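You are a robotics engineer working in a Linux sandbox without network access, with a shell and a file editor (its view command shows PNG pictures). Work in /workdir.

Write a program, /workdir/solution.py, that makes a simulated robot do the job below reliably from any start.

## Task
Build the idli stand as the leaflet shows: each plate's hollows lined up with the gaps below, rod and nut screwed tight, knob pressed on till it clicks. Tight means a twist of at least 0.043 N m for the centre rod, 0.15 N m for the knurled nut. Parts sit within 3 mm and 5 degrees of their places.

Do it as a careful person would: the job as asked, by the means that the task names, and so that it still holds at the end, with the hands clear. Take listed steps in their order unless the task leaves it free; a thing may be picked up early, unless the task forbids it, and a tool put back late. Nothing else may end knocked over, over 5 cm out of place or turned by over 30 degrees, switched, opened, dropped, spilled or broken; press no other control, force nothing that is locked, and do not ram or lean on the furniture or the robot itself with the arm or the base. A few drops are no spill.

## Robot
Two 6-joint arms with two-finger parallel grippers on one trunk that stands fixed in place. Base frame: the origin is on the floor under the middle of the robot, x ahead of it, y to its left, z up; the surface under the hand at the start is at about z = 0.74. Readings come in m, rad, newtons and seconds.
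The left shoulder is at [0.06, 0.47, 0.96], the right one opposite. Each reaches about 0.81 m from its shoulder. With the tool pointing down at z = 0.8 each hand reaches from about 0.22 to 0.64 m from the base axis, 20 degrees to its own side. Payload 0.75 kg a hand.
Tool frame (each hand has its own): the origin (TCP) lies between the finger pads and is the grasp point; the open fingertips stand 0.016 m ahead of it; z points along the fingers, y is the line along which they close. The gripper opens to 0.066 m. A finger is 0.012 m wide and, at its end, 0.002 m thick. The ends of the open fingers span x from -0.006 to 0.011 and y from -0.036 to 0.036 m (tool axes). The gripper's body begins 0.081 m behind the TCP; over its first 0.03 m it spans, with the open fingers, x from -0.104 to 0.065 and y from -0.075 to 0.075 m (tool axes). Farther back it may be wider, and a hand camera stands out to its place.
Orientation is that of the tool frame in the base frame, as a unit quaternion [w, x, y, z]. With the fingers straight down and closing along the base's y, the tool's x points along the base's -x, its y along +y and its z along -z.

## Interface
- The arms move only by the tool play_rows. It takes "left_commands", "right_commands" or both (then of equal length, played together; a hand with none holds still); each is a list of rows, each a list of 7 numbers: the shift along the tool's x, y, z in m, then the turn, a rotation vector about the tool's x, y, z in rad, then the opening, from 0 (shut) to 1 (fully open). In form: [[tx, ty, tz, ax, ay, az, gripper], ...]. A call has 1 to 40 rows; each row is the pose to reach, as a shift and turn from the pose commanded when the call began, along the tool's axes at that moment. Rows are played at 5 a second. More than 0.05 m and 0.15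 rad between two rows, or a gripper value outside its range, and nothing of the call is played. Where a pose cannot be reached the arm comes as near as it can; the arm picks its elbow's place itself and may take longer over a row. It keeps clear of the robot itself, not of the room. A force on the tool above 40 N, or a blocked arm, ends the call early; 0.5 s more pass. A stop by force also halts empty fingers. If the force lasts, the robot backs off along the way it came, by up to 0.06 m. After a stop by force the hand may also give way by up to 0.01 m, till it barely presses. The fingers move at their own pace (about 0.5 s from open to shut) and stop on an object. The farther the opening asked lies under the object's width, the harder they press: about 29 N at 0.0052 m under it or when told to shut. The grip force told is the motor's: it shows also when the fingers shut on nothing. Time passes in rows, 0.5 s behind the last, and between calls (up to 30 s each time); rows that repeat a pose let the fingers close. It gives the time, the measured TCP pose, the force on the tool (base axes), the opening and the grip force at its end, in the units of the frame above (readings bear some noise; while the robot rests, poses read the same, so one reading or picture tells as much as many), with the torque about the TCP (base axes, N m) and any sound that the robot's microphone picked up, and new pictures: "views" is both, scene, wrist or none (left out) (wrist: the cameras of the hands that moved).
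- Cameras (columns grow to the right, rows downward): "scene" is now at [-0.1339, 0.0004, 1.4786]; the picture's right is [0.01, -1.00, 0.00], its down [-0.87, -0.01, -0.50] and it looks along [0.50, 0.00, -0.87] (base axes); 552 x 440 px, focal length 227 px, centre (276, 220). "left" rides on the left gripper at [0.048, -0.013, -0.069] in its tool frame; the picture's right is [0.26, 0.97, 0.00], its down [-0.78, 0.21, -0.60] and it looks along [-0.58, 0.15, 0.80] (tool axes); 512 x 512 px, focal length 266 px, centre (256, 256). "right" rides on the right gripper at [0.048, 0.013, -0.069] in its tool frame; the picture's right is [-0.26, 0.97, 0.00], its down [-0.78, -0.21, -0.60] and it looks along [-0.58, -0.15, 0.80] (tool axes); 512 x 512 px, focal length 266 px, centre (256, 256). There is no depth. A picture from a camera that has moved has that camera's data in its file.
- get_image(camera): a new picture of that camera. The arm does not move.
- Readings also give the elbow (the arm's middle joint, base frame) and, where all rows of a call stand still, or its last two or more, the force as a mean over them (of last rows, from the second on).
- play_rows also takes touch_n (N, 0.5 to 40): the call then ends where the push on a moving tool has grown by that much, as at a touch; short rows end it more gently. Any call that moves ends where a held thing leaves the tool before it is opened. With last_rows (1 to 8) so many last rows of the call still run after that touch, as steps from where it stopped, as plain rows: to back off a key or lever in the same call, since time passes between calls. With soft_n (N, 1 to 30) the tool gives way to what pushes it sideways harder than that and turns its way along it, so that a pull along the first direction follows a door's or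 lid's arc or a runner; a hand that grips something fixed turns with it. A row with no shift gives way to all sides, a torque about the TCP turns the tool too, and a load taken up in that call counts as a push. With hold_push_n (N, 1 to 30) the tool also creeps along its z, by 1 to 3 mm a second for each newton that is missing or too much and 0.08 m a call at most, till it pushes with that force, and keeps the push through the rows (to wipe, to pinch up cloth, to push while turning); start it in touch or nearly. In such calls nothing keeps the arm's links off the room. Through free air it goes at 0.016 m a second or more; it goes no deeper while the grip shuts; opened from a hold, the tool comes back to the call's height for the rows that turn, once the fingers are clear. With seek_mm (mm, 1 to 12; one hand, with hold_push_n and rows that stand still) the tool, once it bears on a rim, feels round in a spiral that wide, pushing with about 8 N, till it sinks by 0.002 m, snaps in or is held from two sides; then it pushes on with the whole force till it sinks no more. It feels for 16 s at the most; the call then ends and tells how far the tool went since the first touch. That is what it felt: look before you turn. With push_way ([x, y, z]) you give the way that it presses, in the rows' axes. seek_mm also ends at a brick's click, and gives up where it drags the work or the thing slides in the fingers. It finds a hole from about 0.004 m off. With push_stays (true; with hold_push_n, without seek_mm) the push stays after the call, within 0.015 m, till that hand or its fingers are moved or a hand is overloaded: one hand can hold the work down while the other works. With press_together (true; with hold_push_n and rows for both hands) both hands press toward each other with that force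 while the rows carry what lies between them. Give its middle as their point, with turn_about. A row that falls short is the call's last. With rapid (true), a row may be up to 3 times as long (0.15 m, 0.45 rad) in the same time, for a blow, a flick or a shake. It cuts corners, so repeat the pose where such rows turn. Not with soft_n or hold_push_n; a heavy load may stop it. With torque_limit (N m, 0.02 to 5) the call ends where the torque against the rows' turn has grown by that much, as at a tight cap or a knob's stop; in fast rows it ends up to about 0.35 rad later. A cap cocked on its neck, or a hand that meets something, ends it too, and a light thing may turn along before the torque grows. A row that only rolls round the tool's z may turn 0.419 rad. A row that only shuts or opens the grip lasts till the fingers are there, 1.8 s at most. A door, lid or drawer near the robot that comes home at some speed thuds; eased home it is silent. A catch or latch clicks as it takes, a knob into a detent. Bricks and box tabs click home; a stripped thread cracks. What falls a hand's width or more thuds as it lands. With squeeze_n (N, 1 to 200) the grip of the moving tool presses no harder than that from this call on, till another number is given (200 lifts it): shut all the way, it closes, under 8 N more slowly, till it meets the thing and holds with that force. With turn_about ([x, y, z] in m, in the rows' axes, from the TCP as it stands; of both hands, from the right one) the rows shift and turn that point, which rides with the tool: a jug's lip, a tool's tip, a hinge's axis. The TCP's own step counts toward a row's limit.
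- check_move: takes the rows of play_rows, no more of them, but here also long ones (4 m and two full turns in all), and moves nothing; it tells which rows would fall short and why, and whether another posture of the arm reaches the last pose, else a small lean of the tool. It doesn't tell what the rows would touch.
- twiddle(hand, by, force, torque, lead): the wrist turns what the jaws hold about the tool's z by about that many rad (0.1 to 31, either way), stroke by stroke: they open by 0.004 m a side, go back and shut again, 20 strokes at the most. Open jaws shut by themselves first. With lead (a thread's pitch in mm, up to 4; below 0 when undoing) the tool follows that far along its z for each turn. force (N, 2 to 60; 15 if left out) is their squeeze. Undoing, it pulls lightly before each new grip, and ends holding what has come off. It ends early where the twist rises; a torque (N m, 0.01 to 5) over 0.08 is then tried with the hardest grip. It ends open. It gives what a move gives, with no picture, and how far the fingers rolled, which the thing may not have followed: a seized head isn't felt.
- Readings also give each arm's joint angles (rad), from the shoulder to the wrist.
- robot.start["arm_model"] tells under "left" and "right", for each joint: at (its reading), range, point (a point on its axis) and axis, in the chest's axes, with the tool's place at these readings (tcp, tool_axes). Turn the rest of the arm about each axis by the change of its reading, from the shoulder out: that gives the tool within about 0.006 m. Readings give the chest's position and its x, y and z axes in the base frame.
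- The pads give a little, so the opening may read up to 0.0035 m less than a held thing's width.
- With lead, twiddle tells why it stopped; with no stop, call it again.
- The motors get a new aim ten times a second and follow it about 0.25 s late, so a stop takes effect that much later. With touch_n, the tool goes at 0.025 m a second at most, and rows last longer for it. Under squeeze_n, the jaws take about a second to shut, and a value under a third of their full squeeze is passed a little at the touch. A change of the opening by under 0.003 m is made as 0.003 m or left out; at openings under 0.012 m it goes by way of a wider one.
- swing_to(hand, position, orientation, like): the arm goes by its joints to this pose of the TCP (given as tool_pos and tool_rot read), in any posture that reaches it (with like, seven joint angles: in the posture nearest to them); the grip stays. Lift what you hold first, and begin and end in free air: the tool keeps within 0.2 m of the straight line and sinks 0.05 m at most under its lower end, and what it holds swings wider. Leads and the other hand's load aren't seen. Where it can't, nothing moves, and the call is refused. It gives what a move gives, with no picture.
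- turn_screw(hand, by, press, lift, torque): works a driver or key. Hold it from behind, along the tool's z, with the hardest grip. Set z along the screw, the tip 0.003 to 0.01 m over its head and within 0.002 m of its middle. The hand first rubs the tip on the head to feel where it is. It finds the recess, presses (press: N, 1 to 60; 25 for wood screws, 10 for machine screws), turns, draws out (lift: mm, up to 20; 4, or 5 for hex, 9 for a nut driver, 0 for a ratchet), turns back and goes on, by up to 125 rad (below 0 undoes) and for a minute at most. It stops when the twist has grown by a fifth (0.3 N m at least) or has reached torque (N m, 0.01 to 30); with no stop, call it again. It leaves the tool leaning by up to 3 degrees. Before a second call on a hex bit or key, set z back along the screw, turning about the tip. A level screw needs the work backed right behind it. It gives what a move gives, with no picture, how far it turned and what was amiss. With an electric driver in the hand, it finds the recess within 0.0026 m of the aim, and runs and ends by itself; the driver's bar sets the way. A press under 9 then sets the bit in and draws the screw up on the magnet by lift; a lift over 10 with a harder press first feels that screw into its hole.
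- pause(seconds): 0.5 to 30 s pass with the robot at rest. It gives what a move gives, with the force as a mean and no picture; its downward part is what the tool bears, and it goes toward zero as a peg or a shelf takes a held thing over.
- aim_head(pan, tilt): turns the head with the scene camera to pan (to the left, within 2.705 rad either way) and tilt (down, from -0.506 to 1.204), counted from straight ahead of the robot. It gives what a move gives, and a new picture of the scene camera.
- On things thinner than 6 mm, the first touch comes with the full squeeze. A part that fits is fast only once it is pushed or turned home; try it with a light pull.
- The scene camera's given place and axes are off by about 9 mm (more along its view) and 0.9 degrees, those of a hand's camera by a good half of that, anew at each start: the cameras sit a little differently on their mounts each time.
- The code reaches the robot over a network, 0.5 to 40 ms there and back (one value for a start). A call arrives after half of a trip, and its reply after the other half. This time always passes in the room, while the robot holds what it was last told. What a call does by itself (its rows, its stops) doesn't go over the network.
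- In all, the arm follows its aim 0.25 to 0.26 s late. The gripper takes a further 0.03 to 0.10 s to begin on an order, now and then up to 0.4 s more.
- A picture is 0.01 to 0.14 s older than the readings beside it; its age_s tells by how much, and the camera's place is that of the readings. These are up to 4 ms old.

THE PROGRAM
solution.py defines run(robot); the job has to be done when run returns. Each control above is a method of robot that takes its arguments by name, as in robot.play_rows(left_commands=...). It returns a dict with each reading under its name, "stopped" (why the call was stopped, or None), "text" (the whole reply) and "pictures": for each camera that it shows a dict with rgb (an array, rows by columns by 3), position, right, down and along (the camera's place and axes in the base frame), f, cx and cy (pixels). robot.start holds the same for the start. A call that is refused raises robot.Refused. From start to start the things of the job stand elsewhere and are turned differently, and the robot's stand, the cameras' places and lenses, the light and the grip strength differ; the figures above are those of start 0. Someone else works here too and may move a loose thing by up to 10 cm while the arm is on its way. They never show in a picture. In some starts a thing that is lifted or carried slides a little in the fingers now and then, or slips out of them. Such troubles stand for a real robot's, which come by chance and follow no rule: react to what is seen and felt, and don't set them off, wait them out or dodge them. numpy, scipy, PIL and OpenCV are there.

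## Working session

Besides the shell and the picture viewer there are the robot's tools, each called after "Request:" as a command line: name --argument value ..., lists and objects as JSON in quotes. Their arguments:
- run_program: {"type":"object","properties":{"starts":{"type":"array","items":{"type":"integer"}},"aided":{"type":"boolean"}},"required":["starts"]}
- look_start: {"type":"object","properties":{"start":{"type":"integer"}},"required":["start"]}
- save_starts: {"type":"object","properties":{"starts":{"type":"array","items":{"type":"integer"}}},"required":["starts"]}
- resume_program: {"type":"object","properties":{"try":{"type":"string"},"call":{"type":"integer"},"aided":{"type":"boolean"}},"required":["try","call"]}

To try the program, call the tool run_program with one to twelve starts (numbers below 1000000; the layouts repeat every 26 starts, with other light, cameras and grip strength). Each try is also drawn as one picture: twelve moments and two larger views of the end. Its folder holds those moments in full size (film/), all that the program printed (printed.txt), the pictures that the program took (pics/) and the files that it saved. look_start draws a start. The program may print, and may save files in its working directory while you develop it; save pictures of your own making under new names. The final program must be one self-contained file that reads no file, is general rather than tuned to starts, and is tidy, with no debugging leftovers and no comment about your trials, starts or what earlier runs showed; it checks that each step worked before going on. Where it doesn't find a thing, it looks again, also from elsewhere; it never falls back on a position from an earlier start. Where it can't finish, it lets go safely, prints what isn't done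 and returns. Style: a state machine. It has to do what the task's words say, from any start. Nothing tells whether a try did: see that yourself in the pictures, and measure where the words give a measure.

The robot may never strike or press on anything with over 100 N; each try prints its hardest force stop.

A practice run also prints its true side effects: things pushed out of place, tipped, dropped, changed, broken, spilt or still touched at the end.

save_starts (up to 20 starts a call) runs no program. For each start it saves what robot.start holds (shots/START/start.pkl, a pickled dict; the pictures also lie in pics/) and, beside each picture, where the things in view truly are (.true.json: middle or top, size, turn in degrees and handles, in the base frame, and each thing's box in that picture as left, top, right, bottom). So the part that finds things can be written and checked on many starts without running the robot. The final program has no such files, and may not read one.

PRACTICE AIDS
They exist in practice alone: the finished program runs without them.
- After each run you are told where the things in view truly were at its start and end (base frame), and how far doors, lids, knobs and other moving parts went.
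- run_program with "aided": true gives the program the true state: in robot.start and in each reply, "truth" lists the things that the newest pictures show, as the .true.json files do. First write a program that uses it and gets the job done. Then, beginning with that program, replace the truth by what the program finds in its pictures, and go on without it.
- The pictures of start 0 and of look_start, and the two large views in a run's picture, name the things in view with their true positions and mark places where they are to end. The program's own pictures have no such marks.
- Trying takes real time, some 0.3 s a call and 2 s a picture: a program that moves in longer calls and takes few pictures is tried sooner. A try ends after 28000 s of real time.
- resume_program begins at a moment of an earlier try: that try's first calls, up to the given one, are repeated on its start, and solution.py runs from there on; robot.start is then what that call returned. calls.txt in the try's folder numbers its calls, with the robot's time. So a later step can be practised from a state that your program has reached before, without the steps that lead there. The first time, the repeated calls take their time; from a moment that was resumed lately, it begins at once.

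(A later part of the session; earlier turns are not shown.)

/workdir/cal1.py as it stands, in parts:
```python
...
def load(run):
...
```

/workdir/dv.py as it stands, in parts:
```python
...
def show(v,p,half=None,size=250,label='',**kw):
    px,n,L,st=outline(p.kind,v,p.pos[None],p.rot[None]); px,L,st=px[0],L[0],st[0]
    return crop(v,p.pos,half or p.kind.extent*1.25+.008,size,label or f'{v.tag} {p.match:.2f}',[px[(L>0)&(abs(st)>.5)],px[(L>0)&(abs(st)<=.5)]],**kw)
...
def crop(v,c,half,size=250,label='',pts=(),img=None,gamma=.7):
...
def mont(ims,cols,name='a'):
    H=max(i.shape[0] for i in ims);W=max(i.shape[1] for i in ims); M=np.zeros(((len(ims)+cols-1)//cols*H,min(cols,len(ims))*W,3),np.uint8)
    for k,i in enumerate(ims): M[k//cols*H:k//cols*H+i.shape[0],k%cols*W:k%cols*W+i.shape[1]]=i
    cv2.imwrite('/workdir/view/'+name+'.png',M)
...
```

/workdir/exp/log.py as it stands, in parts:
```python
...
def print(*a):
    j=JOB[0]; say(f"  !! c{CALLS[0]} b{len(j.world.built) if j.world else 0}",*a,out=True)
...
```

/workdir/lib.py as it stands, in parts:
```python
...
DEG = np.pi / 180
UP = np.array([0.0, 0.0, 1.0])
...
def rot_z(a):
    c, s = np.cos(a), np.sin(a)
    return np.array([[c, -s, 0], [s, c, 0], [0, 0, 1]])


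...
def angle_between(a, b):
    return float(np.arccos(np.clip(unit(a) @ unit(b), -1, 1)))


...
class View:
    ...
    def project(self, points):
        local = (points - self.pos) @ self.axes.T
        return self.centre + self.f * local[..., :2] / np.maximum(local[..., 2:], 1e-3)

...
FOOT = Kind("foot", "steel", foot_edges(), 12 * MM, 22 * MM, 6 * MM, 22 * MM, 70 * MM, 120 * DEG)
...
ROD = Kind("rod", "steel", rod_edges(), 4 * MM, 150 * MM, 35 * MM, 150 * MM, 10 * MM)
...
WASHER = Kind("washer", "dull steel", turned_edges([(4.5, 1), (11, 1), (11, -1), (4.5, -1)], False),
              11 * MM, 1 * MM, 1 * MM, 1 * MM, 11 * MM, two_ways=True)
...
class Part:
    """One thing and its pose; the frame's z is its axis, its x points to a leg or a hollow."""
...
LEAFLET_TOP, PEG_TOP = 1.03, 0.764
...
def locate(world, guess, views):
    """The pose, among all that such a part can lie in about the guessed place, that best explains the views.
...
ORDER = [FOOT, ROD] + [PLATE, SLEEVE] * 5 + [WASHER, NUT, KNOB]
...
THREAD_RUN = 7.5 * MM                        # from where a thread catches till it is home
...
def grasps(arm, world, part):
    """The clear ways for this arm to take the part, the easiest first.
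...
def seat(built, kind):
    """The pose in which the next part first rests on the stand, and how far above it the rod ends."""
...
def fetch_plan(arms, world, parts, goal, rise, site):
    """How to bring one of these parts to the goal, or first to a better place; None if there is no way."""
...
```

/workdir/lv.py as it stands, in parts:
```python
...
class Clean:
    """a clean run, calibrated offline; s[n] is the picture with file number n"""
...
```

View /workdir/view/a.png

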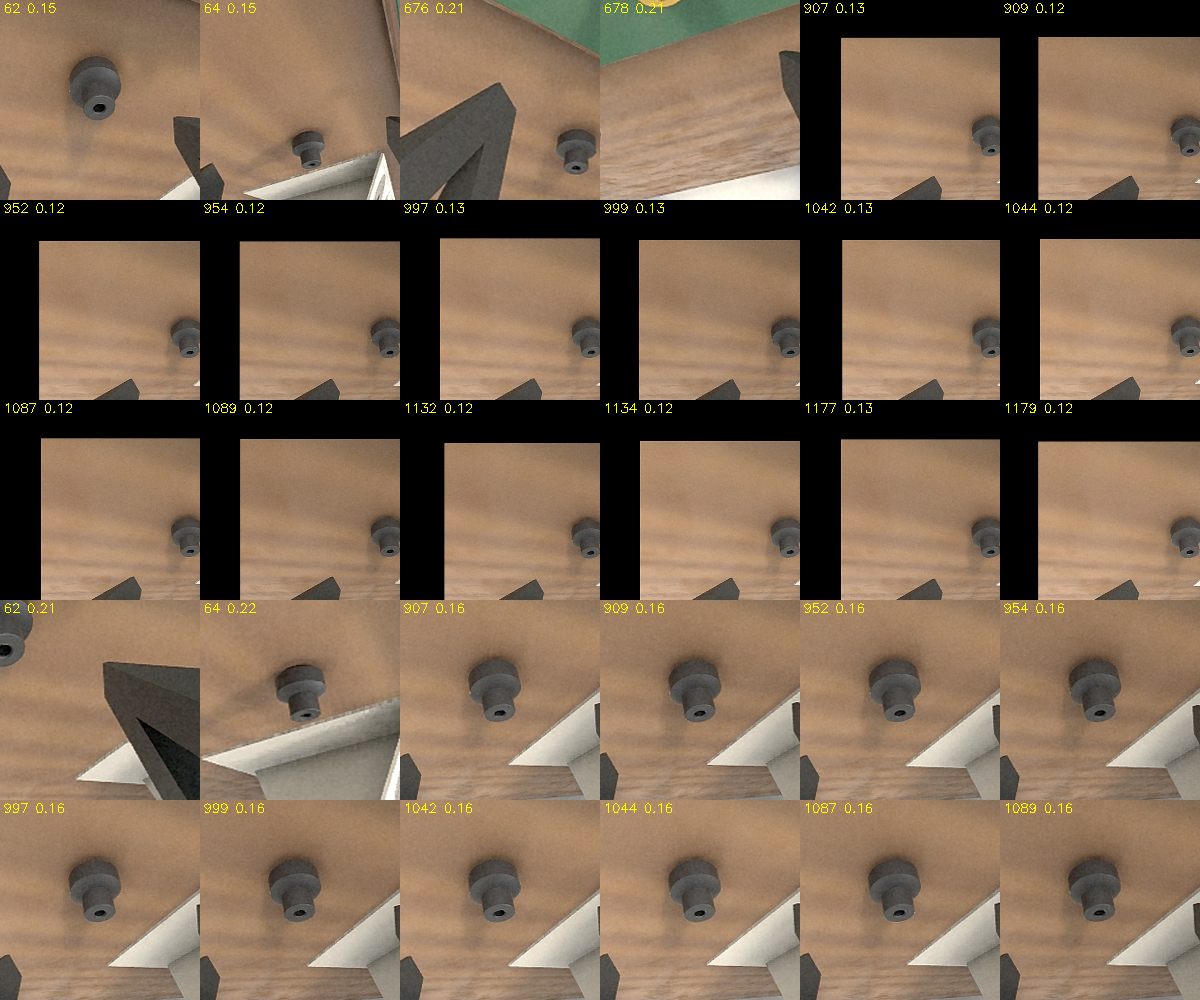

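```bash
cd /workdir && cat > /tmp/t.py <<'EOF'
from lv import *
import pickle
S=pickle.load(open('shots/0/start.pkl','rb')); print([ (j['range']) for j in S['arm_model']['right']['joints']] if 'joints' in S['arm_model']['right'] else S['arm_model']['right'])
C=Clean('066_start170',[.438,-.049,-1*DEG]); w=C.world
ims=[]
for kn in (np.array([.432,-.186,.761]),):
  for n in C.N:
    v=C[n]; d=np.linalg.norm(v.pos-kn); u=v.project(kn)
    if d<.22 and (u>0).all() and (u<512).all() and n>600: ims.append(crop(v,kn,.028,200,'%d %.2f'%(n,d)))
mont(ims[:30],6)
EOF
OMP_NUM_THREADS=1 python3 - < /tmp/t.py; grep -n "left the tool" runs/066_start170/calls.txt | head
```

```text
{'at': [0.89972, 0.25133, 0.0, 1.26676, 0.00175, 1.63799, 0.89274], 'range': [[-3.05433, 3.05433], [-1.81514, 1.22173], [0.0, 0.0], [0.03491, 3.10669], [-3.05433, 3.05433], [-1.8326, 2.19911], [-3.05433, 3.05433]], 'point': [[0.06, -0.47, -0.0481], [0.06, -0.47, 0.0], [0.06, -0.47, 0.0], [0.1423, -0.3664, 0.2758], [0.2665, -0.21, 0.2863], [0.3286, -0.1318, 0.2915], [0.3275, -0.1329, 0.1868]], 'axis': [[0.0, 0.0, 1.0], [-0.7832, 0.6218, 0.0], [0.0, 0.0, 0.0], [-0.7832, 0.6218, 0.0], [0.621, 0.7821, 0.0526], [-0.7832, 0.6218, 0.0017], [-0.0105, -0.0105, -0.9999]], 'slides': [False, False, False, False, False, False, False], 'tcp': [0.3265, -0.1339, 0.0918], 'tool_axes': [[-0.9999, -0.0062, 0.0097], [-0.0063, 0.9999, -0.0104], [-0.0097, -0.0105, -0.9999]]}
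miss 0.1410633107936936 [ 0.44 -0.05 -0.02]
```

View /workdir/view/a.png

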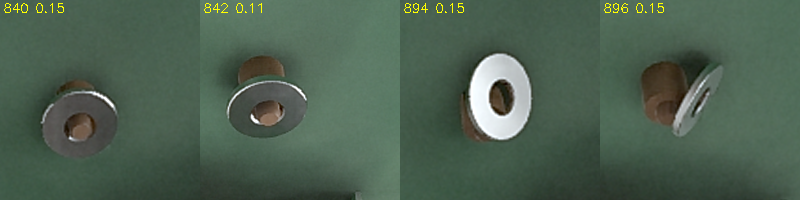

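```bash
cd /workdir && cat > /tmp/t.py <<'EOF'
from lv import *
C=Clean('066_start170',[.438,-.049,-1*DEG]); w=C.world
print([n for n in C.N if 820<n<960])
V=[C[894],C[896]]; kn=np.array([.428,-.187,.761]); ims=[]
rng=np.random.default_rng(0)
for k in range(6):
    s=locate(w,Part(WASHER,kn+np.r_[rng.uniform(-.004,.004,2),0]),V); print(s.pos*1e3,s.axis,'%.0f'%(angle_between(s.axis,UP)/DEG),s.score,s.match)
    ims+=[show(v,s,size=200) for v in V]
    w.loose=[s]; foot=Part(FOOT,[.412,-.087,.774],rot_z(0)); w.built=[foot]
    for kind in ORDER[1:12]:
        p=seat(w.built,kind)[0]
        if kind is ROD: p.pos[2]-=THREAD_RUN
        w.built.append(p)
    w.posts=np.array([[.436,-.184,.004,PEG_TOP]])
    print([len(grasps(a,w,s)) for a in C.arms]); goal,rise=seat(w.built,WASHER)
    p=fetch_plan(C.arms,w,[s],goal,rise,foot); print(p and (p.cost,p.final))
mont(ims,6)
EOF
OMP_NUM_THREADS=1 python3 - < /tmp/t.py; sed -n 770,800p runs/066_start170/calls.txt | cut -c1-150
```

```text
[838, 840, 842, 855, 857, 859, 861, 863, 866, 868, 871, 875, 877, 879, 881, 883, 885, 887, 890, 894, 896, 900, 902, 905, 907, 910, 912, 914, 916, 920, 922, 924, 926, 928, 930, 932, 935, 939, 941, 944, 946, 948, 951, 953, 955, 959]
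[ 432.   -185.89  760.06] [-0.74 -0.1   0.67] 48 71.79848461485922 0.7459583874359424
[0, 0]
None
[ 432.01 -185.85  760.05] [-0.75 -0.11  0.66] 49 70.34307640230794 0.7407324759513878
[0, 0]
None
[ 432.01 -185.86  760.06] [-0.75 -0.11  0.66] 49 70.22439755527313 0.7395492218421023
[0, 0]
None
[ 431.99 -185.91  760.11] [-0.74 -0.1   0.67] 48 70.45813441228918 0.7372751988417124
[0, 0]
None
[ 431.99 -185.91  760.12] [-0.74 -0.1   0.66] 49 71.10421808164676 0.739716205901479
[0, 0]
None
[ 432.  -185.9  760.1] [-0.74 -0.1   0.66] 49 70.44111251522946 0.7386779489710216
[0, 0]
None
770 1600.0 s play_rows
771 1601.1 s play_rows
772 1602.3 s play_rows
773 1603.4 s play_rows
774 1604.3 s play_rows
775 1605.4 s play_rows
776 1606.3 s play_rows
777 1607.3 s play_rows
778 1608.2 s play_rows
779 1609.1 s play_rows
780 1610.0 s play_rows
781 1611.3 s play_rows
782 1612.9 s play_rows
783 1613.7 s swing_to
784 1617.3 s play_rows
785 1618.0 s play_rows
786 1628.3 s play_rows
787 1629.0 s play_rows
788 1635.9 s play_rows
789 1636.6 s play_rows
790 1639.5 s play_rows
791 1640.4 s play_rows
792 1641.7 s play_rows
793 1642.6 s play_rows
794 1644.0 s play_rows
795 1645.3 s play_rows
796 1646.9 s play_rows
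797 1647.6 s swing_to
798 1648.5 s play_rows
799 1649.9 s play_rows
800 1651.5 s play_rows
```

View /workdir/view/a.png

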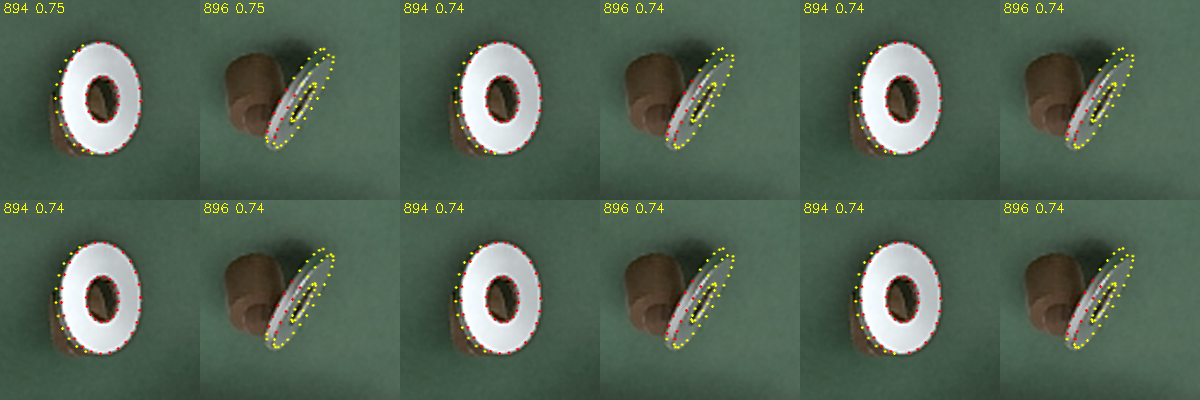

